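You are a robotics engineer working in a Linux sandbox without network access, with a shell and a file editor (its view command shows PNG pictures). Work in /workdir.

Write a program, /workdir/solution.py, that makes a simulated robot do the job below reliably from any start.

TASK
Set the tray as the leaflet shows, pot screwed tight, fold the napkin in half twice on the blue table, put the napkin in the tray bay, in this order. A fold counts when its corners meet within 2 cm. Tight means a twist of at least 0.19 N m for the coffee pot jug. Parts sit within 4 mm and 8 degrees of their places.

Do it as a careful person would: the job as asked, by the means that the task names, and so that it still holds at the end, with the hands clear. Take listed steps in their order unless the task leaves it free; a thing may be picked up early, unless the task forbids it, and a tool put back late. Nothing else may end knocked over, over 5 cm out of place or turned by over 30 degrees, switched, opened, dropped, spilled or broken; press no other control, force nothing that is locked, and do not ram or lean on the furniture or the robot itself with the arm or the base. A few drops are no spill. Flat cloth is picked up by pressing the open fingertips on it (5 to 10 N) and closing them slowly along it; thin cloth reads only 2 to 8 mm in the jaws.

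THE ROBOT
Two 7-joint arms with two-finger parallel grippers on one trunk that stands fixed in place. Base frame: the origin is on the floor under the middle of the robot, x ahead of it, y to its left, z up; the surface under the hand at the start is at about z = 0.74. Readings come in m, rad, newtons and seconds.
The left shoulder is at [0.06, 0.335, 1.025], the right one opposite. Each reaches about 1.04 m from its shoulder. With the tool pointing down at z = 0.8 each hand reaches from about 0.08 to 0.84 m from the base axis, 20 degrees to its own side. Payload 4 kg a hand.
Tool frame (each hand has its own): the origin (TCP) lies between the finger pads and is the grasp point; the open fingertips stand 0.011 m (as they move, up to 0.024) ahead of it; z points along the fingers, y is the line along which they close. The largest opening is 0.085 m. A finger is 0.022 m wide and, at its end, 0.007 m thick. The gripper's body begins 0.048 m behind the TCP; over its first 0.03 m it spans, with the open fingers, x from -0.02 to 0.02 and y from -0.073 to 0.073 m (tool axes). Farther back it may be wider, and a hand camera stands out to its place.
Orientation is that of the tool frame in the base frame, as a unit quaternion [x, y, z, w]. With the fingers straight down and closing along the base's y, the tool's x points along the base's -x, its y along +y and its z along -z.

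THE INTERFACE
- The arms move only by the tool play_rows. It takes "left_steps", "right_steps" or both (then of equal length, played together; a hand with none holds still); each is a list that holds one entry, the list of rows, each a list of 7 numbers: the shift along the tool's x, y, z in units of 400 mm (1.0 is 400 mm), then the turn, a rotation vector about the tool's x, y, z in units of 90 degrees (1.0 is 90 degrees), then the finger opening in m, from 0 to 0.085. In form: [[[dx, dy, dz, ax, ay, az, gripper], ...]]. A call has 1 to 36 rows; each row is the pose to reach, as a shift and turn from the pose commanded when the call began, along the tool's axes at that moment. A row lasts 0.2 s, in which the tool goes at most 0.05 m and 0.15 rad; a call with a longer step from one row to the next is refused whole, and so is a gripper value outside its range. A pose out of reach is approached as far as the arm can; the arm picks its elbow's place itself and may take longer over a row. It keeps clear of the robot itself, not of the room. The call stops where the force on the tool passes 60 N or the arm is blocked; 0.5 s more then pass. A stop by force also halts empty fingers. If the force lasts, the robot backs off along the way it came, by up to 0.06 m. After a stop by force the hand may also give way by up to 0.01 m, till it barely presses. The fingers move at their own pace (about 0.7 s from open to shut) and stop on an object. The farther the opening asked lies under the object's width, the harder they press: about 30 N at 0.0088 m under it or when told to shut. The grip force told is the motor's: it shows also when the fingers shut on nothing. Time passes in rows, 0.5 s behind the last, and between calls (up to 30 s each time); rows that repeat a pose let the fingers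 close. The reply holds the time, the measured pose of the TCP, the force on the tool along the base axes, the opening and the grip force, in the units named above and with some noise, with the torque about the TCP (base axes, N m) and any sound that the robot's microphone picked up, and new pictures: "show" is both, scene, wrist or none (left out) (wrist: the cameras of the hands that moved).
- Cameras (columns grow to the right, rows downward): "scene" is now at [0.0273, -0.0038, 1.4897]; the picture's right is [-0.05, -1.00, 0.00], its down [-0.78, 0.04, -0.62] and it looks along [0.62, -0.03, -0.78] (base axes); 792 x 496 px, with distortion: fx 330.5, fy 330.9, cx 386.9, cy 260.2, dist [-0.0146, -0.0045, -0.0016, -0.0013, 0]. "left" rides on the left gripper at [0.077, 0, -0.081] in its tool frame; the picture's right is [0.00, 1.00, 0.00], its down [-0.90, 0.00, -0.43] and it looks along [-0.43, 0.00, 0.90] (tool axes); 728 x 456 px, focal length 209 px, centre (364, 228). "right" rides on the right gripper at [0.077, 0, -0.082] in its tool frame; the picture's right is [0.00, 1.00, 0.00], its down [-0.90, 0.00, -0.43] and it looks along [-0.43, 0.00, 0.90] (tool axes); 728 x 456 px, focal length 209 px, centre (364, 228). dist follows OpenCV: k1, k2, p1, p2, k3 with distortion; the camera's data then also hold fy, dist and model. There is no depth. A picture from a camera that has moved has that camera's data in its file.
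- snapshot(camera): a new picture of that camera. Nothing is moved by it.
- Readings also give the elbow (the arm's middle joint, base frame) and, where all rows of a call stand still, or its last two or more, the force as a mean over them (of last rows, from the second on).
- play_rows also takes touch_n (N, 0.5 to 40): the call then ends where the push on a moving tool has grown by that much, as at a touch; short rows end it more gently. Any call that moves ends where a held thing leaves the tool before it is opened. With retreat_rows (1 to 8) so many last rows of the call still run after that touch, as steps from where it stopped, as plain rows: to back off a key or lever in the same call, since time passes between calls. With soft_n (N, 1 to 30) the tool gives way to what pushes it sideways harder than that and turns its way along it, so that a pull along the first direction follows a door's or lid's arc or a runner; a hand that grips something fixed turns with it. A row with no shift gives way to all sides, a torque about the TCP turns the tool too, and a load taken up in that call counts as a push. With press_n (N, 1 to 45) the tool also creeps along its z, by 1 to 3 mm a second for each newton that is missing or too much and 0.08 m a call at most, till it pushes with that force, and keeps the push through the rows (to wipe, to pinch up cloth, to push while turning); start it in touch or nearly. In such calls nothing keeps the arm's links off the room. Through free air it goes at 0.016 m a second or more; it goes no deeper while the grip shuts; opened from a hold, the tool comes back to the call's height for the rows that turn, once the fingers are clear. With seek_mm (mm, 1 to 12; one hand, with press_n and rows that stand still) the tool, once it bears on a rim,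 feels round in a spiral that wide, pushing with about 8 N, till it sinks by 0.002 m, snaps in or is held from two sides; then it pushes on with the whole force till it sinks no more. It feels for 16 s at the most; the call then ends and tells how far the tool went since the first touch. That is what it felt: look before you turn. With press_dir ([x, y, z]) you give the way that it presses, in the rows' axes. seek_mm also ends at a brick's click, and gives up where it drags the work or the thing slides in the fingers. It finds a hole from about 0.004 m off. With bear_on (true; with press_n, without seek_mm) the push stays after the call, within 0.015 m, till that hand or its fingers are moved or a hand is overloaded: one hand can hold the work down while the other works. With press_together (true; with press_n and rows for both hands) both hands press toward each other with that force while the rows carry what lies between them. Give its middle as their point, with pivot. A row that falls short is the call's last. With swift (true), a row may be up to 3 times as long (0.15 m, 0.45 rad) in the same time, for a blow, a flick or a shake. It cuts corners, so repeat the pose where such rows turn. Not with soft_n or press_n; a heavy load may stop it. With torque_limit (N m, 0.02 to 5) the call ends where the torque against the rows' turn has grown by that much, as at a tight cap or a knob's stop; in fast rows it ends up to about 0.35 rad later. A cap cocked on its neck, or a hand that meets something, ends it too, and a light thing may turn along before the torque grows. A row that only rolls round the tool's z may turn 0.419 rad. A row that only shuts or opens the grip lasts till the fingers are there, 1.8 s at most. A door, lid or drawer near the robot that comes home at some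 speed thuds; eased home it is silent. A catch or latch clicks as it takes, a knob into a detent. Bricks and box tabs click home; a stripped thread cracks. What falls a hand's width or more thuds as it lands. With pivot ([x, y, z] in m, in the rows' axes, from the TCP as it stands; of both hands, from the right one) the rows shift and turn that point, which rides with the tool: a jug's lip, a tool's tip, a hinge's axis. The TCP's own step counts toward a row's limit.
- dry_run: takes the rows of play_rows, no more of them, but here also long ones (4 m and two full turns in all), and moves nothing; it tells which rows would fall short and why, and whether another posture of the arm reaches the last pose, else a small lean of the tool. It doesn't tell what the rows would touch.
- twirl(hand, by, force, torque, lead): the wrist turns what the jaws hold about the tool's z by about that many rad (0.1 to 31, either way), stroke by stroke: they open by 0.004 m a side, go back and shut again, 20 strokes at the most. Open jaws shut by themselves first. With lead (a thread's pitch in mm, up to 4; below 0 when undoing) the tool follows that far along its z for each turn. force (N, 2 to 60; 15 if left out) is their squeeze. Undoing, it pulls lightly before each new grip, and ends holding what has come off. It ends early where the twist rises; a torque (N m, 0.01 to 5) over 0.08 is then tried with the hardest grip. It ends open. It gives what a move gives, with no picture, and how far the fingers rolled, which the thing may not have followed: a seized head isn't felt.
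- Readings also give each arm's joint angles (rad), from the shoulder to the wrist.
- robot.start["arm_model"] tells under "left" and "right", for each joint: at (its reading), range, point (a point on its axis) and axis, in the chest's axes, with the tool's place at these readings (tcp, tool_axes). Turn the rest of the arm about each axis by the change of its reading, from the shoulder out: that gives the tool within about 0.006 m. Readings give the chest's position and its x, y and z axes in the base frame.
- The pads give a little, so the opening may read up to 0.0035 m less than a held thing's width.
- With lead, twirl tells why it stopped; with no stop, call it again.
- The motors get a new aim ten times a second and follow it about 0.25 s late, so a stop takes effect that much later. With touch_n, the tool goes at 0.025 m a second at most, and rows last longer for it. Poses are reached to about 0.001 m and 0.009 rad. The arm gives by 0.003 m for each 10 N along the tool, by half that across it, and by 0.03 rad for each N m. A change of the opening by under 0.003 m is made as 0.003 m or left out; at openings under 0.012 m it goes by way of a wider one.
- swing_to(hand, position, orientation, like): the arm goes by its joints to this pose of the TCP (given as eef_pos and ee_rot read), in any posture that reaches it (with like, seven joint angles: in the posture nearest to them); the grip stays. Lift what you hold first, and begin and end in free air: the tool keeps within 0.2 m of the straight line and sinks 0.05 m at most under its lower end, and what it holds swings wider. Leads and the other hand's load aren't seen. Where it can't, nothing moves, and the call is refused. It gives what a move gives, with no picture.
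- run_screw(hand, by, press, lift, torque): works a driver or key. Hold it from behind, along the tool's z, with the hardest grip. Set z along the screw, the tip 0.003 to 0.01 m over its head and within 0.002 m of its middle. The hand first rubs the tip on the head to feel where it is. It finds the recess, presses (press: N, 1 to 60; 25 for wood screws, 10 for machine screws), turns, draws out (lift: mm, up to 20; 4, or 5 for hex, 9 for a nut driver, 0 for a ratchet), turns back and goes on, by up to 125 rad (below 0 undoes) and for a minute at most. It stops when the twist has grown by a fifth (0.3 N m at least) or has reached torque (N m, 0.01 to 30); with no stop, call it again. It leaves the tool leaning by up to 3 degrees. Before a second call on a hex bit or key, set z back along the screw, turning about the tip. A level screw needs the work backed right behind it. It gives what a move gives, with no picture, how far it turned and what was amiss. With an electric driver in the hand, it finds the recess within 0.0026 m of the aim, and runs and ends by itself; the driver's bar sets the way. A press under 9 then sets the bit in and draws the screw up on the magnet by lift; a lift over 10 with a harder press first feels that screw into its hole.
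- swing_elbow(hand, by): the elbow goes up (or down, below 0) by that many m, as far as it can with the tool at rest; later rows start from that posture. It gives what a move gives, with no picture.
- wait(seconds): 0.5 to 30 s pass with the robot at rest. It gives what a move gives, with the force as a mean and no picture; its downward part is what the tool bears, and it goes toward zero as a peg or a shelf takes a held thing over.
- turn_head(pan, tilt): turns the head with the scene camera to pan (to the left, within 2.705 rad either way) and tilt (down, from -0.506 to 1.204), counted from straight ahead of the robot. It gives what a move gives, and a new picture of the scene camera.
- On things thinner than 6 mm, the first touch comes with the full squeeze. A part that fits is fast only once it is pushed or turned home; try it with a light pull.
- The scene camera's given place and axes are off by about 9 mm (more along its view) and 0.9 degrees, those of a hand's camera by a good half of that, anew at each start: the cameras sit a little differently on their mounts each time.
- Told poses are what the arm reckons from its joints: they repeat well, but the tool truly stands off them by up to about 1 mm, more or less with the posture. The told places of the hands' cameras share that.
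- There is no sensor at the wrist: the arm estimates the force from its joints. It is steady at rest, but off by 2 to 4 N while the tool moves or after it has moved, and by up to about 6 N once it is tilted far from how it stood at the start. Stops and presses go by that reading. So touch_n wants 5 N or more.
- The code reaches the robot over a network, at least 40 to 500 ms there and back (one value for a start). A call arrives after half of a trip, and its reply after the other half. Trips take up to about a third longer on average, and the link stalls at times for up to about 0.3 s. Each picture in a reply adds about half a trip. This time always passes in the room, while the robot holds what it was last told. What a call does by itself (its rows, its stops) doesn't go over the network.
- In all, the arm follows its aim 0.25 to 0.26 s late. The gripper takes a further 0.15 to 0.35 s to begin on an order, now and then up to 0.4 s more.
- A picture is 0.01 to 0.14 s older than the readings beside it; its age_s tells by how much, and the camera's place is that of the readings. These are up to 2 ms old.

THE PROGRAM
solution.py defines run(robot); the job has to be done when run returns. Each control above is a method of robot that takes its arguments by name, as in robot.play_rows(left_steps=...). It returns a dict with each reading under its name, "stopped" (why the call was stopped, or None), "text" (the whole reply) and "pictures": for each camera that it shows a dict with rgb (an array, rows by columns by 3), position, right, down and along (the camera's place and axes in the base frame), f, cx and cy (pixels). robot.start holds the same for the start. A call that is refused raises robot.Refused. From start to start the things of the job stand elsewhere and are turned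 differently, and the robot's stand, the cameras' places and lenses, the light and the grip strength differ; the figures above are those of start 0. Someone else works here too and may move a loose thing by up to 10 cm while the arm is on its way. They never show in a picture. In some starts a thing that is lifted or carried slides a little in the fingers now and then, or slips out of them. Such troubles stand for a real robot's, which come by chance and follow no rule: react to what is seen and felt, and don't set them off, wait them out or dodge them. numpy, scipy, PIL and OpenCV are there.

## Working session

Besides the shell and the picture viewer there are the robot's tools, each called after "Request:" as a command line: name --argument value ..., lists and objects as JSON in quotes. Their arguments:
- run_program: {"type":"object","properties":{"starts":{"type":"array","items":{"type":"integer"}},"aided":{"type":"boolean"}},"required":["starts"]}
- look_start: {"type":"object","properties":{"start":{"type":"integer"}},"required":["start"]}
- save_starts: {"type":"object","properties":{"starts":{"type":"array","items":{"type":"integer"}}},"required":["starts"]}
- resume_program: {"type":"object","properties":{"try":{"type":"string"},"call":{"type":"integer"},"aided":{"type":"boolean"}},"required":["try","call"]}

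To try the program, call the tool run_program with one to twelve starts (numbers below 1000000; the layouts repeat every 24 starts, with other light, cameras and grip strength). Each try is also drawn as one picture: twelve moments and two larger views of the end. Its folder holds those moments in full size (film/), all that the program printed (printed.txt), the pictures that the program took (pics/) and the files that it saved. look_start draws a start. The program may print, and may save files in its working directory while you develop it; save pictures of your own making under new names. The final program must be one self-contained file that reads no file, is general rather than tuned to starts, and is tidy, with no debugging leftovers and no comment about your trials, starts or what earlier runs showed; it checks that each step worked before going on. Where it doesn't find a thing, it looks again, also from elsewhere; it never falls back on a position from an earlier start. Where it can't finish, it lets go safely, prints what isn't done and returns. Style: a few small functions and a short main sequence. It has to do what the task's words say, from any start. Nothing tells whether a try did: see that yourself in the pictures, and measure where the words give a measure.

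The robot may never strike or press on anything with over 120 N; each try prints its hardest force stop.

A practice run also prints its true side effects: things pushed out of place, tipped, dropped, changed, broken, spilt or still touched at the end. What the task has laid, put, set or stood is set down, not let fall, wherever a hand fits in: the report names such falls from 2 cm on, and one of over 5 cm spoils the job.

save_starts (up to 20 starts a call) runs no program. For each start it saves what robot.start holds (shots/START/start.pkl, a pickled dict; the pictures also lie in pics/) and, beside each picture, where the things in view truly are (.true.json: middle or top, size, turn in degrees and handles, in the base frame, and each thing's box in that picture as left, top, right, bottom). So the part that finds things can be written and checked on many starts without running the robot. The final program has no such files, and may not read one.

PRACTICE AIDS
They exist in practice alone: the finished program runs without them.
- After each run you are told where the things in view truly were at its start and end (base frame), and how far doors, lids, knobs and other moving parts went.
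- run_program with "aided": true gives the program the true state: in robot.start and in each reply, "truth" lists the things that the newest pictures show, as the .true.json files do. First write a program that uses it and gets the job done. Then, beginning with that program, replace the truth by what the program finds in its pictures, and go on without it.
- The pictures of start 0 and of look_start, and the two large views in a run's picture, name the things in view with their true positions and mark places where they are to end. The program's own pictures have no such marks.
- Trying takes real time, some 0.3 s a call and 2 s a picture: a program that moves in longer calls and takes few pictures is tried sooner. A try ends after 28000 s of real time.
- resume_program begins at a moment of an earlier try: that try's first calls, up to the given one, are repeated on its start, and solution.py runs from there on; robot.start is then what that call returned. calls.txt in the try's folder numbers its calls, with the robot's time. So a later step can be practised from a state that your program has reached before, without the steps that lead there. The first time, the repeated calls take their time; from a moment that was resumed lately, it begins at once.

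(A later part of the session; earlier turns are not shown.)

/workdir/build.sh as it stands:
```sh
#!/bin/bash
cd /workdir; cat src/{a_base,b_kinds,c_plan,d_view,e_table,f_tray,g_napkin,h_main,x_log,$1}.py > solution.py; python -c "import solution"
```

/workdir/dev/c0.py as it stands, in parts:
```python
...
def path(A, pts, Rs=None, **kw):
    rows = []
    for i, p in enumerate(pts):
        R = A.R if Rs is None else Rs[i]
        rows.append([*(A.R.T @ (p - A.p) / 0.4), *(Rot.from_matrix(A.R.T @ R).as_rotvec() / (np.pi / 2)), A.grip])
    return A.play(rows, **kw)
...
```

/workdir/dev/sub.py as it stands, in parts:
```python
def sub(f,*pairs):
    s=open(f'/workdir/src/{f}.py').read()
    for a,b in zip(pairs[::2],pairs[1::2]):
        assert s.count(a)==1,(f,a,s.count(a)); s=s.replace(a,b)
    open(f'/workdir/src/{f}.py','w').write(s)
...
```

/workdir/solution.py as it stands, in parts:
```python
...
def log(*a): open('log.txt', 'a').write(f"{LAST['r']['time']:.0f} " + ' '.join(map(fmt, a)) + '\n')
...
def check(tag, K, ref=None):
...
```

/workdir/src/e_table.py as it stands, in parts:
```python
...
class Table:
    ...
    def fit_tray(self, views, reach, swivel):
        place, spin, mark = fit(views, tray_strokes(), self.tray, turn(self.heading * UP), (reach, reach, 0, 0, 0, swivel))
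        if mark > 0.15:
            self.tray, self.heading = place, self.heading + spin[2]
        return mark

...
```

```bash
cd /workdir; cat src/e_table.py src/f_tray.py
```

```text
# ---------------------------------------------------------------- what stands on the table

def tray_strokes():
    rings = [circle_strokes([(inner, 5.7), (outer, 5.7)], 24) + [x / 1000, y / 1000, 0] for x, y, inner, outer in RINGS]
    rims = [strokes_along([(x, y, 14.5), (-x, y, 14.5), (-x, -y, 14.5), (x, -y, 14.5), (x, y, 14.5)], 14) / 1000
            for x, y in ((114.5, 194.5), (109.5, 188.5))]
    return np.concatenate(rings + rims)


def fit_handle(views, jug):
    """Sees where the jug's handle and spout point, favouring the bearing that they were thought to have."""
    sides = np.r_[strokes_along([(-35.5, 8.5, 70), (-46, 0, 70)], 6), strokes_along([(39, 5, 60), (60, 5, 60)], 8)]
    known, before = jug.handle is not None, jug.handle or 0.0
    axes = turn(jug.tilt) @ turn(before * UP)
    _, spin, mark = fit(views, np.r_[sides, sides * [1, -1, 1]] / 1000, jug.foot, axes, (0, 0, 0, 0, 0, np.pi),
                        jug.kind.grey, doubt=1.5 * known)
    jug.handle = before + spin @ axes[:, 2]
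    log('  handle', mark, np.degrees(wrap(before)), np.degrees(wrap(jug.handle)), [t['yaw'] for t in LAST['truth'] if 'jug' in t['name']])


def survey(left, right, offset):
    """Pictures of the whole table, the left and the right hand's by turns."""
    views = []
    for places in SURVEY:
        poses = {arm: [(place[:3] + offset, facing(*place[3:]), OPEN)] for arm, place in zip((left, right), places)}
        if views:
            move(poses)
        else:
            for arm, [(p, R, _)] in poses.items():
                arm.swing(p, R, POSTURE)
        views += [View(left), View(right)]
    return views


def look_around(arm, spot, posts, wide):
    """Pictures of a spot from three places above it."""
    heading, views = bearing(spot - arm.shoulder), []
    for way in ((-0.4, -1, 0), (-0.4, 1, 0), (0.6, 0, 0)):
        aim = level(spot, TABLE) + wide * turn(heading * UP) @ way
        poses = [(aim - R @ [0.03, 0, 0.1 + wide], R) for R in (facing(heading, 0.1 * k) for k in range(7))]
        poses += [(poses[-1][0] - 0.02 * k * toward(heading), poses[-1][1]) for k in range(15)]
        travel(arm, *next((pose for pose in poses if arm.reaches(*pose)), poses[0]), OPEN, posts)
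        views.append(View(arm))
    return views


class Table:
    """What is known of the things on the table."""

    def __init__(self, left, right):
        views = survey(left, right, 0)
        calibrate(views[::2])
        calibrate(views[1::2])
        if not self.take_stock(views):
            if not self.take_stock(views + survey(left, right, np.array([0.04, -0.04, -0.03]))):
                raise Failed("the tray or one of its parts is not to be seen")

    def take_stock(self, views):
        """Finds the tray, the parts, the table's front edge and what is in the way. True if all are there."""
        cells = lattice(np.array([0.7, -0.05, TABLE]), (0.4, 0.75, 0), 0.003)[:, :, 0]
        tints = [view.tints(cells) for view in views]
        usual, bare = np.nanmedian(tints[1::2], 0), np.any([alike(seen, 0, 0.15) for seen in tints], 0)
        if not (self.find_tray(views[1::2], cells[largest_patch(alike(usual, TRAY_TINT, 0.2))])
                and self.find_parts(views[1::2])):
            return False
        self.edge = np.median(cells[largest_patch(bare).argmax(0), 0, 0][abs(cells[0, :, 1] - 0.1) < 0.35]) - 0.003
        self.napkin = napkin_corners(views[::2], np.array([0.65, 0.28, 0]))
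        behind = (cells[..., 0] > self.tray[0] + 0.135) & (abs(cells[..., 1] - self.tray[1]) < 0.25)
        tall = ndimage.binary_opening(~bare & behind, np.ones((25, 25)))
        self.fixed = [(x, y, 0.01, 1.0) for x, y, _ in cells[::7, ::7][tall[::7, ::7]]]
        funnel, gasket = self.parts[1:3]
        stand = funnel.foot if funnel.foot[2] > 0.75 else max(
            sightings(views[1::2], STAND, gasket.foot, (0.09, 0.09), STAND.stands),
            key=lambda seen: seen[0] - 10 * abs(norm((seen[1] - gasket.foot)[:2]) - 0.07))[1]
        self.stand = level(stand, TABLE + STAND.height / 2)
        self.fixed += [(*stand[:2], STAND.radius, TABLE + STAND.height), (*gasket.foot[:2], 0.015, gasket.foot[2])]
        return True

    def find_tray(self, views, wood):
        if len(wood) < 3000:
            return False
        middle, sides, angle = cv2.minAreaRect(np.float32(wood[:, :2]))
        heading = np.radians(angle) + (np.pi / 2 if sides[0] > sides[1] else 0)
        marks = []
        for self.heading in (heading, heading + np.pi):
            self.tray = level(middle, TRAY_FLOOR)
            marks.append((self.fit_tray(views, 0.012, 0.02), self.heading, self.tray))
        mark, self.heading, self.tray = max(marks, key=lambda seen: seen[0])
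        return mark > 0.2

    def fit_tray(self, views, reach, swivel):
        place, spin, mark = fit(views, tray_strokes(), self.tray, turn(self.heading * UP), (reach, reach, 0, 0, 0, swivel))
        if mark > 0.15:
            self.tray, self.heading = place, self.heading + spin[2]
        return mark

    def find_parts(self, views):
        seen = [(mark, foot, kind) for kind in KINDS
                for mark, foot in sightings(views, kind, np.array([0.68, -0.2, 0]), (0.32, 0.58), kind.stands)]
        wanted, parts = KINDS + KINDS[-1:], []
        for mark, foot, kind in sorted(seen, key=lambda sighting: -sighting[0]):
            if mark > 0.13 and kind in wanted and all(norm((foot - part.foot)[:2]) > 0.04 for part in parts):
                wanted.remove(kind)
                parts.append(Part(kind, foot))
                self.fit_part(views, parts[-1], 0.002, 0)
        self.parts = sorted(parts, key=lambda part: (KINDS.index(part.kind), -part.foot[1]))
        return not wanted

    def fit_part(self, views, part, reach, rise):
        """Sets an upright part's place right by the views. False if they do not show it near there."""
        kind, strokes = part.kind, circle_strokes(part.kind.circles)
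        foot, _, mark = fit(views, strokes, part.foot, np.eye(3), (reach, reach, rise, 0, 0, 0), kind.grey, doubt=1)
        log('  fit', kind.name, mark)
        if mark < 0.2:
            return False
        part.foot = foot
        if kind.name == "jug":
            fit_handle(views, part)
        return True

    def find(self, arm, part, reach=0.008, rise=0):
        """Looks at the upright part from where the hand is, or else around. True if it was about where expected."""
        before = part.foot
        if self.fit_part([View(arm)], part, reach, rise):
            return norm(part.foot - before) < 0.012
        self.search(arm, part)
        return False

    def search(self, arm, part):
        """Looks for the part, standing or fallen, around its last known place."""
        kind, spot, views = part.kind, part.foot, []
        others = [other.foot + heart(other.kind) for other in self.parts if other is not part] + [self.stand]
        for wide in (0.1, 0.2):
            views += look_around(arm, spot, self.posts(), wide)
            standing = sorted(sightings(views, kind, spot, (wide + 0.04,) * 2, [*kind.stands, TRAY_FLOOR, spot[2]]),
                              key=lambda sighting: -sighting[0])
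            poses = np.r_[[[*(foot + heart(kind)), 0, 0, 0] for _, foot in standing[:4]],
                          resting_poses(views, kind, spot, wide, [TABLE, TRAY_FLOOR, TABLE, TRAY_FLOOR, spot[2]])]
            poses, found = poses[distance.cdist(poses[:, :3], others).min(1) > 0.012], []
            while len(poses) and len(found) < 14:
                pose, mark = fit_pose(views, kind, poses[0])
                found.append((mark - 0.7 * norm((pose[:3] - spot)[:2]) - (norm(others - pose[:3]).min() < 0.012), pose))
                poses = poses[norm(poses[:, :3] - poses[0, :3]) + 0.02 * norm(poses[:, 3:] - poses[0, 3:]) > 0.016]
            mark, pose = max(found, key=lambda seen: seen[0])
            log('  search', kind.name, mark, pose)
            if mark > 0.4 - wide:
                part.tilt, part.handle = pose[3:] * (norm(pose[3:]) > 0.1), None
                part.foot = pose[:3] - turn(part.tilt) @ heart(kind)
                if kind.name == "jug":
                    fit_handle(views, part)
                return
        raise Failed(f"the {kind.name} is not to be seen")

    def find_held(self, arm, part):
        """Sees how the part lies in the fingers, and where the tray is. False if it is not there."""
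        kind, views, axes = part.kind, [View(arm)], turn(bearing(arm.R[:, 0]) * UP)
        top, tipped = kind.height * UP, turn(part.tilt)
        strokes = (circle_strokes(kind.circles) - top) @ tipped.T @ axes
        upright, _, _ = fit(views, strokes, part.foot + tipped @ top - 0.006 * UP, axes, (0.008, 0.002, 0.013, 0, 0, 0),
                            kind.grey, doubt=0.5)
        place, spin, mark = fit(views, strokes, upright, axes, (0.0009, 0.0009, 0.0009, 0.2, 0.3, 0), kind.grey, doubt=1)
        if norm(spin) > 0.045:
            upright, tipped = place, turn(spin) @ tipped
        part.foot, part.tilt = upright - tipped @ top, tilt_of(tipped @ UP)
        log('  held', kind.name, mark, spin, 'tray', self.fit_tray(views, 0.004, 0.002))
        return mark > 0.2

    def bay(self):
        return self.on_tray(0, -0.082)

    def ring(self, number):
        return self.on_tray(*RINGS[number, :2] / 1000)

    def on_tray(self, x, y):
        return self.tray + turn(self.heading * UP) @ [x, y, 0]

    def posts(self, but=None):
        """All that a hand must keep clear of, as upright posts (x, y, radius, top); but for one part and its stack."""
        walls = strokes_along([(112, 27), (112, 192), (-112, 192), (-112, 27), (112, 27), (112, -192), (-112, -192),
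                               (-112, 27)], 8)[:, 0] / 1000
        posts = self.fixed + [(*self.on_tray(x, y)[:2], 0.012, 0.76) for x, y in walls]
        for part in self.parts:
            if but is None or norm((part.foot - but.foot)[:2]) > 0.01:
                top = part.foot[2] + part.kind.height
                posts.append((*part.foot[:2], part.kind.radius, top))
                if part.handle is not None:
                    posts += [(*(part.foot + r * toward(part.handle))[:2], 0.009, top) for r in (-0.038, 0.045, 0.058)]
        return np.array(posts)


# ---------------------------------------------------------------- setting the tray

def pick_up(arm, table, part, goal):
    """Grips the part where it is seen just before. Returns the tool's axes for setting it down at the goal."""
    kind, opening = part.kind, min(OPEN, part.kind.width + 0.02)
    for _ in range(6):
        if arm.joints[5] < 0.1:
            arm.unwind()
        lean, heading, put_heading = plan_grips(arm, part, goal, table.posts(part))
        p, R = grip_pose(kind, part.foot, heading, lean, part.tilt)
        travel(arm, p + 0.05 * UP, R, opening, table.posts())
        if norm(arm.p - p - 0.05 * UP) > 0.02:
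            arm.unwind()
        elif part.tilt.any() or table.find(arm, part):
            p, R = grip_pose(kind, part.foot, heading, lean, part.tilt)
            arm.go(p + 0.02 * UP, R, step=0.015)
            if arm.go(p, R, step=0.006, touch_n=8):
                arm.go(grip=kind.width - kind.squeeze)
                log('grip', kind.name, 'lean', lean, 'h', heading, put_heading, 'w', arm.width - kind.width, arm.holds)
                if arm.holds and abs(arm.width - kind.width + 0.001) < 0.005:
                    arm.load = part
                    part.foot = part.foot - arm.R[:, 1] * (arm.R[:, 1] @ (part.foot - arm.p))
                    return facing(put_heading, lean)
            release(arm, opening)
            table.search(arm, part)
    raise Failed(f"the {kind.name} could not be gripped")


def release(arm, opening):
    arm.load = None
    move({arm: [(arm.p, arm.R, opening), (arm.p + 0.05 * UP, arm.R, opening)]}, step=0.02)


def pose_for(arm, foot, R):
    """The tool's pose, near the axes R, at which its load stands upright with its foot at this place."""
    R = turn(-tilt_of(R @ arm.R.T @ turn(arm.load.tilt) @ UP)) @ R
    return foot + R @ arm.R.T @ (arm.p - arm.load.foot), R


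def put_down(arm, table, part, seat, R):
    """Carries the held part over its seat, sees how it lies in the fingers and lowers it till it rests."""
    for attempt in range(6):
        arrived = travel(arm, *pose_for(arm, seat() + 0.018 * UP, R), arm.grip, table.posts(part))
        if not arm.holds:
            return
        if not (arrived and table.find_held(arm, part) and norm(part.tilt) < 0.03) and attempt < 5:
            continue
        p, R = pose_for(arm, seat(), arm.R)
        arm.go(level(p, arm.p[2]), R)
        if arm.go(p + 0.009 * UP, R, step=0.005, touch_n=8):
            arm.go(p - 0.005 * UP, R, step=0.0025, touch_n=6)
        log('down', part.kind.name, 'high', arm.p[2] - p[2], 'F', arm.force, arm.holds)
        if not arm.holds or arm.p[2] - p[2] < (0.012 if part.kind.name == "funnel" else 0.003) or attempt >= 2:
            return


def set_part(arm, table, part, seat):
    """Brings a part to its seat, a function that gives the place of its foot, and checks that it sits there."""
    kind = part.kind
    for _ in range(7):
        put_down(arm, table, part, seat, pick_up(arm, table, part, seat()))
        slipped = not arm.holds
        release(arm, min(OPEN, kind.width + 0.012))
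        if slipped:
            part.foot = level(part.foot, seat()[2])
            table.search(arm, part)
        else:
            part.foot, part.tilt = seat(), np.zeros(3)
            table.find(arm, part, 0.005, 0.008)
        log('off', kind.name, part.foot - seat())
        if norm((part.foot - seat()) * [1, 1, 0.6]) < 0.0035 and norm(part.tilt) < 0.1:
            part.foot = level((part.foot + seat()) / 2, seat()[2])
            return
    raise Failed(f"the {kind.name} is not in its place")


def stroke_range(arm, jug):
    """The least lean at which the hand can sweep about a right angle around the jug, and the ends of that sweep."""
    ahead = bearing(jug.foot - arm.shoulder)
    for lean in np.arange(0, 0.75, 0.05):
        sweep = 0.0
        while sweep < 1.2 and all(arm.reaches(p + 0.025 * UP, R) for p, R in (
                grip_pose(jug.kind, jug.foot, ahead + side * (sweep + 0.05), lean) for side in (1, -1))):
            sweep += 0.05
        if sweep > 0.85:
            return lean, ahead - sweep, ahead + sweep
    raise Failed("the pot is out of reach")


def stroke(arm, jug, angle, sink=0.0, press=0):
    """Grips the jug between its handle and spout and turns it by as much of the angle as one sweep gives.

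    It sinks by `sink` for each radian, or is gripped deep and pressed down with `press` newtons.
    Returns the angle made and the twist that was felt at its end.
    """
    def at(heading, rise, grip):
        return (*grip_pose(jug.kind, jug.foot + rise * UP, heading, lean), grip)

    lean, least, most = stroke_range(arm, jug)
    start, stop = (least, most) if angle > 0 else (most, least)
    heading = next(h for h in np.linspace(start, stop, 50) if clear_of_handle(h, jug.handle))
    angle = np.sign(angle) * min(abs(angle), abs(stop - heading))
    back = [at(h, 0.025, OPEN) for h in np.linspace(bearing(arm.R[:, 0]), heading, 12)]
    move({arm: back + [at(heading, -0.022 if press else 0, OPEN)]}, step=0.03)
    arm.go(grip=0.0 if press else jug.kind.width - jug.kind.squeeze)
    options = dict(press_n=press, press_dir=(-UP @ arm.R).tolist()) if press else {}
    if press:
        arm.go(**options)
    rise, twist = arm.p[2] - at(heading, 0, 0)[0][2], arm.torque[2]
    steps = np.linspace(0, angle, 2 + int(abs(angle) / (0.06 if press else 0.125)))[1:]
    move({arm: [at(heading + step, rise + sink * step, arm.grip) for step in steps]}, **options)
    angle, twist = wrap(bearing(arm.R[:, 0]) - heading), arm.torque[2] - twist
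    log('stroke', lean, heading, angle, 'w', arm.width, 'F', arm.force, 'T', arm.torque, twist, 'rise', rise)
    jug.handle, jug.foot = jug.handle + angle, jug.foot + sink * angle * UP
    move({arm: [(arm.p, arm.R, OPEN), at(heading + angle, 0.025, OPEN)]}, step=0.03)
    return angle, twist


def spin_jug(arm, jug, angle, sink=0.0):
    for _ in range(16):
        if abs(angle) > 0.03:
            angle -= stroke(arm, jug, angle, sink)[0]


def screw_jug(arm, table, jug, boiler):
    """Runs the jug down its thread, then tightens it while pressing the pot down, so that the boiler holds."""
    spin_jug(arm, jug, -12.2, sink=0.0005)
    firm_strokes = 0
    for _ in range(6):
        table.fit_part([View(arm)], jug, 0.003, 0.003)
        jug.foot = level((jug.foot + table.ring(0)) / 2, boiler.foot[2] + 0.057)
        firm_strokes += stroke(arm, jug, -0.8, press=18)[1] > 0.28
        if firm_strokes == 2:
            return
    raise Failed("the jug is not tight")


def point_handle(arm, table, jug, direction, within):
    """Turns the whole pot till its handle points that way."""
    lean, least, most = stroke_range(arm, jug)
    if norm((arm.p - jug.foot)[:2]) > 0.03:
        travel(arm, *grip_pose(jug.kind, jug.foot + 0.03 * UP, (least + most) / 2, lean), OPEN, table.posts())
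    for _ in range(4):
        fit_handle([View(arm)], jug)
        if abs(wrap(direction - jug.handle)) < within:
            return
        spin_jug(arm, jug, wrap(direction - jug.handle))
    raise Failed("the pot's handle does not point as the leaflet shows")


def set_pot(arm, table):
    boiler, funnel, gasket, jug, lid = table.parts[:5]
    set_part(arm, table, boiler, lambda: table.ring(0))
    set_part(arm, table, funnel, lambda: boiler.foot + 0.016 * UP)
    set_part(arm, table, gasket, lambda: boiler.foot + 0.0635 * UP)
    set_part(arm, table, jug, lambda: boiler.foot + 0.062 * UP)
    screw_jug(arm, table, jug, boiler)
    point_handle(arm, table, jug, table.heading, 0.4)
    set_part(arm, table, lid, lambda: jug.foot + 0.064 * UP)


def set_china(arm, table):
    """Sets the sugar bowl and the cups; only then may the pot's handle point over the bowl."""
    jug, _, bowl, lid, cup, other_cup = table.parts[3:]
    set_part(arm, table, bowl, lambda: table.ring(1))
    set_part(arm, table, lid, lambda: bowl.foot + 0.029 * UP)
    set_part(arm, table, cup, lambda: table.ring(2))
    set_part(arm, table, other_cup, lambda: table.ring(3))
    point_handle(arm, table, jug, table.heading - np.pi / 2, 0.07)
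```

```bash
cd /workdir; cat src/g_napkin.py src/h_main.py src/x_log.py src/y_*.py
```

```text
# ---------------------------------------------------------------- the napkin


def napkin_corners(views, middle, height=0.002):
    """The far left, near left, near right and far right corners of the napkin's outline."""
    cells = lattice(level(middle, TABLE + height), (0.36, 0.36, 0), 0.0015)[:, :, 0]
    yellow = np.any([(tints @ [0.3, -1, -1] > 0.25) & (tints[..., 2] < -0.5)
                     for tints in (view.tints(cells) for view in views)], 0)
    cloth = cells[largest_patch(ndimage.binary_closing(ndimage.binary_opening(yellow), np.ones((13, 13))))]
    if len(cloth) < 3000:
        raise Failed("the napkin is not to be seen")
    heading = wrap(np.radians(cv2.minAreaRect(np.float32(cloth[:, :2]))[2]), np.pi / 2)
    corners = []
    for ways in toward(heading + np.pi / 2 * np.add.outer(range(4), [0, 1])):
        spans = cloth @ ways.T
        near = abs(spans - spans[spans.sum(1).argmax()]).max(1) < 0.025
        corners.append((spans[near].max(0) + 0.0005) @ ways)
    return np.array(corners)


def by_tips(tips, axes, grips):
    """The tool's poses that put its fingertips at these places, with the same or as many axes and openings."""
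    tips = np.reshape(tips, (-1, 3))
    axes, grips = np.broadcast_to(axes, (len(tips), 3, 3)), np.broadcast_to(grips, len(tips))
    return [(tip - R[:, 2] * tip_reach(grip), R, grip) for tip, R, grip in zip(tips, axes, grips)]


def line(start, end, count):
    return np.linspace(start, end, count + 1)[1:]


def slide_napkin(arm, table, corners, goal):
    """Presses the open fingertips on the flat napkin and draws it to the goal, square to the table."""
    middle, yaw = corners.mean(0), bearing(corners[0] + corners[3] - corners[1] - corners[2])
    lead = 0.11 * unit(goal - middle)
    R = facing(wrap(bearing(lead) + 0.8, np.pi) - 0.8, 0)
    travel(arm, *by_tips(middle + lead + 0.79 * UP, R, OPEN)[0], table.posts())
    arm.go(arm.p - (arm.tip[2] - 0.745) * UP, step=0.02)
    move({arm: [(arm.p, arm.R, OPEN)] * 3}, press_n=5)
    shares = line(0, 1, 30)
    spins = turn(-yaw * np.outer(shares, UP))
    tips = middle + np.outer(shares, goal - middle) + spins @ (arm.tip - middle)
    move({arm: by_tips(tips, spins @ arm.R, OPEN)}, press_n=5)
    arm.go(arm.p + 0.05 * UP)


def pinch(spots):
    """Pinches up flat cloth with both hands at once. True if both hold it."""
    for rises in ([0.035], [0.022, 0.012, 0.003, 0.001, 0]):
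        move({arm: by_tips(spot + np.outer(np.add(rises, 0.742 + 0.011 * abs(R[2, 0])), UP), R, 0.042)
              for arm, (spot, R) in spots.items()})
    widths = [0.042] * 3 + [*line(0.042, 0.012, 9)] + [0.0] * 2
    move({arm: [(arm.p, arm.R, width) for width in widths] for arm in spots}, press_n=7)
    log('pinch', np.array([arm.width for arm in spots]))
    return all(0.001 < arm.width < 0.007 for arm in spots)


def hoist(arms, shift, spin, count):
    """Lifts held cloth, straight up at first."""
    shares = line(0, 1, count)[:, None]
    move({arm: by_tips(arm.tip + shift * shares ** [2, 2, 1], turn(spin * shares) @ arm.R, 0) for arm in arms})


def lay(arms, way, hang, floor, last):
    """Lays down cloth that hangs so far from the hands, drawing it out along the way, to the height `last`."""
    first = arms[0].tip[2] - floor
    curve = np.r_[line([0, first], [0.01, hang + 0.008], 2), line([0.01, hang + 0.008], [0.055, hang - 0.016], 5),
                  line([0.055, hang - 0.016], [sweep_of(hang, last), last], 12)]
    move({arm: by_tips(level(arm.tip, floor) + curve @ [way, UP], arm.R, 0) for arm in arms})


def sweep_of(hang, last):
    return 0.055 + 1.12 * (hang - 0.016 - last)


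def let_go(arms, opening=0.024):
    """Opens the fingers a little and draws them off the cloth."""
    poses = {}
    for arm in arms:
        back = arm.tip - 0.035 * arm.R[:, 2]
        tips = [*[arm.tip] * 4, *line(arm.tip, back, 3), back + 0.06 * UP - 0.03 * X]
        poses[arm] = by_tips(tips, arm.R, [0.012, 0.018] + [opening] * 6)
    move(poses)


def scoop(arm, edge, y, heading, side, layers):
    """Grips all the layers of cloth that hang over the table's edge at this y, with one finger under them."""
    way = toward(heading)
    R = frame(side * np.cross(UP, way), 0.6 * way)
    across = R[:, 1] * np.sign(R[2, 1])
    under = np.array([edge - 0.002 - 0.011 * abs(way[1]), y, TABLE])
    out, low, high, half = under - 0.045 * way, -0.03 * UP, 0.005 * UP, across * OPEN / 2
    move({arm: by_tips(out + 0.02 * UP + half, R, OPEN)})
    for further in (0.002, 0.007, 0.012):
        bite = under + high + (0.002 * layers + further) * way
        tips = np.r_[line(arm.tip - half, out + low, 3), line(out + low, under + low, 3),
                     line(under + low, under + high, 5), line(under + high, bite, 3)]
        move({arm: by_tips(tips + half, R, OPEN)})
        widths = np.r_[np.linspace(0.075, 0.012, 8), 0, 0]
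        move({arm: by_tips(bite + np.outer([OPEN, *widths[:-1]], across / 2), R, widths)})
        log('scooped', np.array([arm.width]))
        if 0.0007 * layers < arm.width < 0.008:
            return
        widths = line(0.003, OPEN, 8)
        move({arm: by_tips(bite + np.outer(widths, across / 2), R, widths) + by_tips(under + high + half, R, OPEN)})
    raise Failed("the napkin's corners could not be gripped")


def pat(arm, spot, R):
    """Presses the folded napkin flat near its corners, lightly and with closed fingertips."""
    move({arm: by_tips([spot + 0.06 * UP, spot + 0.02 * UP], R, 0)})
    move({arm: by_tips(spot + 0.003 * UP, R, 0)}, step=0.006)
    arm.go(press_n=4)
    log('pat', arm.tip - spot, arm.force)
    arm.go(arm.p + 0.04 * UP, step=0.01)


def check_size(corners, depth, width, what):
    sides = norm(corners - np.roll(corners, -1, 0))
    if abs(sides - [depth, width] * 2).max() > 0.035:
        raise Failed(what)


def flip(ends):
    """Turns the held end of the strip over, each hand rolling half a turn on its way to its end (tip, axes)."""
    rows, poses = np.arange(1, 37)[:, None], {}
    marks = [0, 3, 12, 25, 28, 34, 36]
    roll, gone = np.interp(rows, [0, 25], [0, np.pi]), np.interp(rows, marks, [0, 0.07, 0.24, 0.45, 0.62, 0.96, 1])
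    rise = np.interp(rows, marks, [0, 0.04, 0.075, 0.095, 0.095, 0.02, 0])
    for arm, (tip, R) in ends.items():
        axis = arm.R[:, 2] * np.sign(arm.R[0, 2])
        rest = turn_between(turn(np.pi * axis) @ arm.R, R)
        tips = arm.tip + (tip - arm.tip) * gone + rise * UP - arm.side * 0.008 * np.sin(roll) * X
        poses[arm] = by_tips(tips, turn(rest * gone) @ turn(roll * axis) @ arm.R, 0)
    return move(poses, swivel=0.149)


def edge_pinches(left, right, corners):
    """Where and how the hands pinch the middles of the napkin's left and right edges."""
    a, b = corners[:2].mean(0), corners[2:].mean(0)
    along = unit(a - b)
    near = 0.0025 * np.cross(UP, along)
    return {left: (a - 0.016 * along + near, frame(-along, 0 * X)),
            right: (b + 0.016 * along + near, frame(along, 0.2 * along))}


def take_napkin(left, right, table, goal):
    """Pinches the flat napkin at both ends of its middle line, first drawing it nearer if need be."""
    corners = table.napkin
    for arm, place in ((left, [0.5, 0.4, 1.02]), (right, [0.48, -0.08, 1.02])):
        travel(arm, np.array(place), facing(-0.8 * arm.side, 0.1), OPEN, table.posts())
        arm.swing(arm.p, facing(-1.5 * arm.side, 0.1), POSTURE[:6] + [0.8])
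    for _ in range(6):
        corners = napkin_corners([View(left), View(right)], corners.mean(0)); check('flat', corners)
        spots = edge_pinches(left, right, corners)
        hovers = {arm: by_tips(spot + 0.87 * UP, R, 0.042) for arm, (spot, R) in spots.items()}
        if not all(arm.reaches(p - drop * UP, R) and clearance(p - drop * UP + hand_points(0.042) @ R.T, table.posts()) > 0.008
                   for arm, [(p, R, _)] in hovers.items() for drop in (0, 0.11)):
            slide_napkin(left, table, corners, goal)
            left.go(level(goal, 1.0) + 0.15 * Y, frame(-Y, 0 * X))
            continue
        for arm, [pose] in hovers.items():
            travel(arm, *pose, table.posts())
        corners = napkin_corners([View(left), View(right)], corners.mean(0)); check('hover', corners)
        if pinch(edge_pinches(left, right, corners)):
            return
        let_go([left, right], 0.042)
    raise Failed("the napkin could not be pinched up")


def fold_first(left, right, spine):
    """Lifts the napkin by its middle line and lays it down doubled, with the fold's middle at `spine`."""
    arms, span = (left, right), left.tip - right.tip
    hoist(arms, 0.1 * UP - 0.03 * X, 0 * X, 5)
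    square = turn(0.15 * Y) @ turn((np.pi / 2 - bearing(span)) * UP)
    start = spine - sweep_of(0.129, 0.008) * X + 0.912 * UP
    move({arm: by_tips(start + arm.side * norm(span) / 2 * Y, square @ arm.R, 0) for arm in arms}, step=0.025)
    lay(arms, X, 0.129, TABLE, 0.008)
    let_go([right])
    move({left: by_tips(left.tip, frame(-Y, -0.5 * X), 0)}, swivel=0.08)


def fold_second(left, right, table, spine):
    """Turns the strip's left end over onto its right end: the left hand has the fold, the right takes the corners."""
    ends = []
    for aside in (-0.205, 0.065):
        right.go(level(spine, 0.88) - 0.115 * X + aside * Y, frame(Y, 0.25 * Y))
        ends.append(napkin_corners([View(right)], spine, 0.001))
    _, held, lying, _ = corners = np.r_[ends[1][:2], ends[0][2:]]; check('strip', corners)
    check_size(corners, 0.14, 0.303, "the napkin's first fold has gone awry")
    slant = np.interp(table.edge, [0.37, 0.455], [0.25, 0.03])
    right.swing(level(spine, 0.87) - 0.16 * X, frame(toward(slant - np.pi / 2), 0.6 * toward(slant)),
                [0.7, 1.1, -0.9, 1.5, 1.7, 1.1, 2.7])
    scoop(right, table.edge, held[1] - 0.017, slant, -1, 2)
    across = unit(held - lying)
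    ahead, heading = np.cross(across, UP), 2 * bearing(across) - np.pi - slant

    def mirrored(tip, further, beyond, height):
        return level(tip - (2 * (tip - (held + lying) / 2) @ across + beyond) * across + further * ahead, height)

    flip({left: (mirrored(left.tip, 0.001, 0.005, 0.756), frame(across, -0.25 * ahead)),
          right: (mirrored(right.tip, 0.005, -0.001, 0.754), frame(toward(heading + np.pi / 2), 0.6 * toward(heading)))})
    log('flipped', np.array([left.width, right.width]))
    aside = [*[right.tip] * 4, *line(right.tip, right.tip - 0.035 * across + 0.003 * UP, 5)]
    move({left: by_tips([left.tip] * 9, left.R, [0.012, 0.018] + [0.024] * 7), right: by_tips(aside, right.R, 0.012)})
    let_go([left, right])
    left.go(np.array([0.55, 0.4, 0.95]))
    pat(right, np.array([table.edge + 0.018, lying[1] + 0.025, TABLE]), frame(Y, 0 * X))
    right.go(level(lying, 0.92) + 0.05 * X, frame(Y, 0.25 * Y))
    corners = napkin_corners([View(right)], lying, 0.002); check('square', corners)
    check_size(corners, 0.145, 0.145, "the napkin's second fold has gone awry")
    return corners


def put_in_bay(arm, table):
    """Takes the folded napkin by its four corners and lays it in the tray's bay."""
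    corners = table.napkin
    heading = bearing(corners[0] - corners[2])
    way, bay = toward(heading), level(table.bay())
    arm.swing(corners[2] - 0.02 * way + 0.86 * UP, frame(np.cross(UP, way), 0.6 * way), [0.1, 1.25, -1.2, 2.3, 2.2, 1.2, -0.3])
    scoop(arm, table.edge, corners[2, 1] + 0.018, heading, 1, 4)
    hoist([arm], 0.27 * UP + 0.12 * way, 0.18 * np.cross(UP, way), 14)
    way = toward(table.heading + np.pi / 4)
    R, start = frame(np.cross(UP, way), 0.42 * way), bay + (sweep_of(0.19, 0.014) - 0.073) * way + 0.97 * UP
    move({arm: by_tips([table.edge + 0.04, bay[1], 1.0], R, 0)}, step=0.03)
    move({arm: by_tips(start, R, 0)}, step=0.02)
    lay([arm], -way, 0.19, TRAY_FLOOR, 0.014)
    let_go([arm], 0.03)
    pat(arm, table.bay() - 0.07 * way, facing(0, 0.1))
    arm.go(bay - 0.07 * X + 0.95 * UP, facing(0, 0.2), OPEN)
    corners = napkin_corners([View(arm)], bay, 0.014); check('bay', corners, bay)
    if abs((corners - bay) @ turn(table.heading * UP)).max() > 0.11:
        raise Failed("the napkin does not lie within the bay")


def fold_napkin(left, right, table):
    """Folds the napkin twice, so that its corners end just over the table's front edge."""
    spine = np.array([table.edge + 0.114, max(table.tray[1] + 0.36, 0.16), 0])
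    take_napkin(left, right, table, spine + 0.06 * X + 0.01 * Y)
    fold_first(left, right, spine)
    table.napkin = fold_second(left, right, table, spine)


# ---------------------------------------------------------------- the job

def give_up(arm):
    """Sets down what the hand holds, lets go and draws back."""
    if arm.holds and arm.width > 0.001:
        arm.go(level(arm.p, min(arm.p[2], TABLE + 0.025)), touch_n=6)
    release(arm, OPEN)


def run(robot):
    left, right = Arm(robot, "left"), Arm(robot, "right")
    to_do = ["set the tray", "fold the napkin twice", "put the napkin in the bay"]
    try:
        table = Table(left, right)
        set_pot(right, table)
        set_china(right, table)
        to_do.pop(0)
        fold_napkin(left, right, table)
        to_do.pop(0)
        put_in_bay(right, table)
    except (Failed, robot.Refused) as trouble:
        give_up(left)
        give_up(right)
        print(f"Stopped: {trouble}. Not done: {', '.join(to_do)}.")
import json
TRUE = dict(zip([k.name for k in KINDS], ['coffee pot boiler', 'coffee funnel', 'filter gasket', 'coffee pot jug', 'coffee pot lid', 'blue sugar bowl', 'sugar bowl lid', 'demitasse']))
REC, LAST = [], {'truth': []}
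def fmt(x):
    if isinstance(x, np.ndarray): return '[' + ' '.join(f'{v:.4g}' for v in (np.round(x * 1e3, 1) if abs(x).max() < 0.03 else np.round(x, 3)).ravel()) + ']'
    return f'{round(x, 4):.4g}' if isinstance(x, float) else str(x)
def log(*a): open('log.txt', 'a').write(f"{LAST['r']['time']:.0f} " + ' '.join(map(fmt, a)) + '\n')
_move, _read, _view = move, Arm.read, View.__init__
def move(paths, **kw):
    ok = _move(paths, **kw)
    if not ok and ('touch_n' not in kw or not LAST['r']['stopped']): log('NOT OK', *[x for a, p in paths.items() for x in (a.name, a.p - p[-1][0], np.round(LAST['r'][a.name + '_joint angles'], 2))], LAST['r']['stopped'])
    return ok
def read(s, r): LAST['r'] = r; return _read(s, r)
class Spy:
    def __init__(s, robot): s.robot = robot
    def __getattr__(s, n): return getattr(s.robot, n)
    def snapshot(s, camera):
        r = LAST['snap'] = s.robot.snapshot(camera=camera); LAST['truth'] = r.get('truth', []); return r
def view(s, arm):
    _view(s, arm); import sys
    REC.append(dict(tag=sys._getframe(1).f_code.co_name, t=LAST['r']['time'], cam=arm.name, position=list(map(float, s.told_eye)), p=arm.p.tolist(), R=arm.R.tolist(), w=arm.width, truth=LAST['truth'], cal=[arm.shift.tolist(), arm.twist.tolist()]))
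    json.dump(REC, open('rec.json', 'w'))
Arm.read, View.__init__ = read, view
def tfoot(t):
    p = level(t['centre'], t['centre'][2] - t['size'][2] / 2)
    return p - 0.010 * toward(np.radians(t['yaw'])) if 'jug' in t['name'] else p
def compare(name):
    f = getattr(Table, name)
    def g(s, arm, part, *a):
        r = f(s, arm, part, *a); c = [t for t in LAST['truth'] if t['name'] == TRUE[part.kind.name]]
        if c:
            t = min(c, key=lambda t: norm(tfoot(t) - part.foot)); h = part.kind.height / 2 * UP
            tr = [u for u in LAST['truth'] if u['name'] == 'coffee tray']
            log('    ERR', name, part.kind.name, part.foot + turn(part.tilt) @ h - h - tfoot(t), 'tilt', round(np.degrees(norm(part.tilt))), t['tilt'], 'true-tray', np.round((tfoot(t) - level(tr[0]['centre'], TRAY_FLOOR)) * 1e3, 1) if tr else '', 'tray', s.tray - level(tr[0]['centre'], TRAY_FLOOR) if tr else '',
                *(['handle', round(np.degrees(wrap(part.handle))), t['yaw']] if part.handle is not None else []))
        return r
    setattr(Table, name, g)
for _n in ('find', 'find_held', 'search'): compare(_n)
def mm(x): return '[' + ' '.join(str(int(round(v * 1e3))) for v in np.ravel(x)) + ']'
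def check(tag, K, ref=None):
    t = [t for t in LAST['truth'] if t['name'] == 'napkin']
    sides = mm(norm(K - np.roll(K, -1, 0)))
    if not t: return log(tag, 'sides', sides)
    C = np.array(t[0]['own_corners']); S = int(1e3 * max(norm(a - b) for a in C for b in C)); xe = LAST['edge']
    if tag in ('flat', 'hover'): log(tag, 'c', mm(K.mean(0)[:2]), 'sides', sides, 'err', mm([(k - C[norm(C - k).argmin()])[:2] for k in K]), 'top', t[0]['top_z'])
    if tag == 'strip':
        C = C[np.argsort(C[:, 1])]; a, b = C[:2][np.argsort(C[:2, 2])], C[2:][np.argsort(C[2:, 2])]
        s = f"strip top-low R{mm(a[1] - a[0])} L{mm(b[1] - b[0])} over{mm(xe - C[:, 0])} z{mm(C[:, 2] - TABLE)} seen-mean R{mm((K[2] - a.mean(0))[:2])} L{mm((K[1] - b.mean(0))[:2])} sides{sides}"; log(s); LAST['g'] = f"g{mm(a[1] - a[0])}{mm(b[1] - b[0])}"; LAST['C'] = C
        LAST['order'] = [int(norm(np.array(t[0]['own_corners']) - c).argmin()) for c in (*a, *b[::-1])]
    if tag in ('square', 'bay', 'pushed'):
        C = C[LAST['order']]; D = C - C.mean(0)
        log(f"{tag} S={S} x{mm(D[:, 0])} y{mm(D[:, 1])} z{mm(C[:, 2] - TABLE)} over{mm(xe - C[:, 0].mean())} seen-mean{mm((K[2] - C.mean(0))[:2])} sides{sides} top {t[0]['top_z']}", mm((K - ref)[:, :2]) if ref is not None else '')
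        print(tag, S, LAST['g'] if tag == 'square' else '', end=' | ')
def dice(robot): return np.random.default_rng(int(robot.start['pictures']['scene']['f'] * 1000))
OVER, STRIP_Y = 0.031, 0.16
def run(robot):
    robot = Spy(robot); left, right = Arm(robot, 'left'), Arm(robot, 'right')
    try:
        table = Table(left, right); LAST['edge'] = table.edge
        right.go(np.array([table.edge - 0.03, -0.12, 0.95]), facing(0, 0), 0.0); right.go(level(right.p, 0.755))
        right.go(right.p + 0.05 * X, step=0.002, touch_n=6); print('edge seen', round(table.edge, 4), 'touch', round(right.tip[0] + 0.011, 4), right.force, 'nominal', round(table.tray[0] - 0.255, 4))
        right.go(right.p - 0.02 * X); right.go(level(right.p, 0.97))
        serve_napkin(left, right, table)
    except Failed as e: print('FAILED', e)
_move2 = move
DROP = {}
def move(paths, **kw):
    if 'share' in DROP and len(paths) == 1:
        (arm, poses), = paths.items(); share = DROP.pop('share'); k = max(1, int(share * len(poses)))
        poses = poses[:k] + [(p, R, min(OPEN, g + 0.03)) for p, R, g in (poses[k:] + poses[-1:] * 3)[:3]]
        return _move2({arm: poses}, **kw)
    return _move2(paths, **kw)
def run(robot):
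    rng = dice(robot); robot = Spy(robot); left, right = Arm(robot, 'left'), Arm(robot, 'right'); arm = right
    table = Table(left, right); META = []
    for part, (r, z) in zip(table.parts, zip([0, 0, 0, 0, 0, 1, 1, 2, 3], [0, .016, .06, .06, .12, 0, .03, 0, 0])):
        for attempt in range(2):
            try:
                goal = table.ring(r) + z * UP; R = pick_up(arm, table, part, goal)
                DROP['share'] = rng.uniform(0.1, 0.6)
                if attempt == 1:
                    share = DROP.pop('share'); p, R = pose_for(arm, part.foot + (goal - part.foot) * share * [1, 1, 0] + 0.035 * UP, arm.R)
                    travel(arm, p, R, arm.grip, table.posts(part))
                    arm.go(arm.p + 0.01 * UP, turn(rng.uniform(0.5, 0.9) * np.cross(arm.R[:, 2] * [1, 1, 0] + 0.3 * toward(rng.uniform(0, 6.3)), UP) / 0.3 / 1.5) @ arm.R)
                else:
                    travel(arm, *pose_for(arm, goal + 0.018 * UP, R), arm.grip, table.posts(part))
                spot = part.foot; release(arm, OPEN); n = len(REC)
                look_around(arm, spot, table.posts(), 0.1)
                T = [t for rec in REC[n:] for t in rec['truth'] if t['name'] == TRUE[part.kind.name]]
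                if not T: print('lost', part.kind.name); break
                t = min(T, key=lambda t: norm((t['centre'] - spot)[:2]))
                META.append(dict(kind=part.kind.name, n=n, spot=spot.tolist(), truth=t, attempt=attempt, stand=table.stand.tolist(), fixed=[list(map(float, f)) for f in table.fixed[-2:]])); json.dump(META, open('meta.json', 'w'))
                print(part.kind.name[:6], attempt, t['tilt'], end='|')
                part.foot, part.tilt, part.handle = tfoot(t), np.zeros(3), np.radians(t['yaw']) if part.kind.name == 'jug' else None
                if t['tilt'] > 6: break
            except Failed as e: print('FAILED', e); release(arm, OPEN); break
_run, _take = run, Table.take_stock
def take(s, views):
    r = _take(s, views); LAST['edge'] = getattr(s, 'edge', 0); log('stock', r, LAST['edge'] - s.tray[0] + 0.265); return r
Table.take_stock = take
def run(robot): _run(Spy(robot))
V = {}
def run(robot):
    V.update(VARIANTS[dice(robot).integers(len(VARIANTS))]); print(V, end=' ')
    robot = Spy(robot); left, right = Arm(robot, 'left'), Arm(robot, 'right')
    try:
        table = Table(left, right); LAST['edge'] = table.edge
        fold_napkin(left, right, table)
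        put_in_bay(right, table)
    except Failed as e: print('FAILED', e)
VARIANTS = [dict()]
def run(robot):
    robot = Spy(robot); left, right = Arm(robot, 'left'), Arm(robot, 'right')
    try: table = Table(left, right); set_tray(right, table)
    except Failed as e: print('FAILED', e)
    right.go(right.p + 0.03 * UP - 0.1 * X); View(right)
```

```bash
cd /workdir; kill -- -3366 2>/dev/null; cat dev/sub.py; python - <<'E'
import sys; sys.path.insert(0,'dev')
from sub import sub
sub('src/e_table.py', """        log('  held', kind.name, mark, spin, 'tray', self.fit_tray(views, 0.004, 0.002))
""", """        self.fit_tray(views, 0.004, 0.002)
        log('  held', kind.name, mark, spin)
""")
E
cat > release.sh <<'E'
#!/bin/bash
cd /workdir; cat src/{a_base,b_kinds,c_plan,d_view,e_table,f_tray,g_napkin,h_main}.py | grep -v '^ *log(' | sed -E 's/; check\(.*$//' > solution.py
python -c "import solution"; grep -n 'LAST\|log(\|check(' solution.py | grep -v 'np.log'; awk 'length > 120 {print FILENAME": "FNR": "length}' solution.py; wc -l solution.py; python -m pyflakes solution.py 2>/dev/null
E
chmod +x release.sh; ./release.sh
```

```text
def sub(f,*pairs):
    s=open(f'/workdir/src/{f}.py').read()
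    for a,b in zip(pairs[::2],pairs[1::2]):
        assert s.count(a)==1,(f,a,s.count(a)); s=s.replace(a,b)
    open(f'/workdir/src/{f}.py','w').write(s)
def swap(f,start,end,new):
    s=open(f'/workdir/src/{f}.py').read(); a=s.index(start); b=s.index(end,a+1) if end else len(s)
    open(f'/workdir/src/{f}.py','w').write(s[:a]+new+s[b:])
solution.py: 167: 122
solution.py: 169: 123
solution.py: 181: 122
solution.py: 184: 128
solution.py: 558: 121
solution.py: 680: 123
solution.py: 747: 121
solution.py: 1096: 127
solution.py: 1141: 121
solution.py: 1158: 127
1205 solution.pyTraceback (most recent call last):
  File "<stdin>", line 3, in <module>
  File "/workdir/dev/sub.py", line 2, in sub
    s=open(f'/workdir/src/{f}.py').read()
      ~~~~^^^^^^^^^^^^^^^^^^^^^^^^
FileNotFoundError: [Errno 2] No such file or directory: '/workdir/src/src/e_table.py.py'
```

```bash
cd /workdir; python - <<'E'
import sys; sys.path.insert(0,'dev')
from sub import sub
sub('e_table', """        log('  held', kind.name, mark, spin, 'tray', self.fit_tray(views, 0.004, 0.002))
""", """        self.fit_tray(views, 0.004, 0.002)
        log('  held', kind.name, mark, spin)
""")
E
./release.sh; ./build.sh y_full
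```

```text
solution.py: 167: 122
solution.py: 169: 123
solution.py: 181: 122
solution.py: 184: 128
solution.py: 558: 121
solution.py: 680: 123
solution.py: 747: 121
solution.py: 1097: 127
solution.py: 1142: 121
solution.py: 1159: 127
1206 solution.py
```

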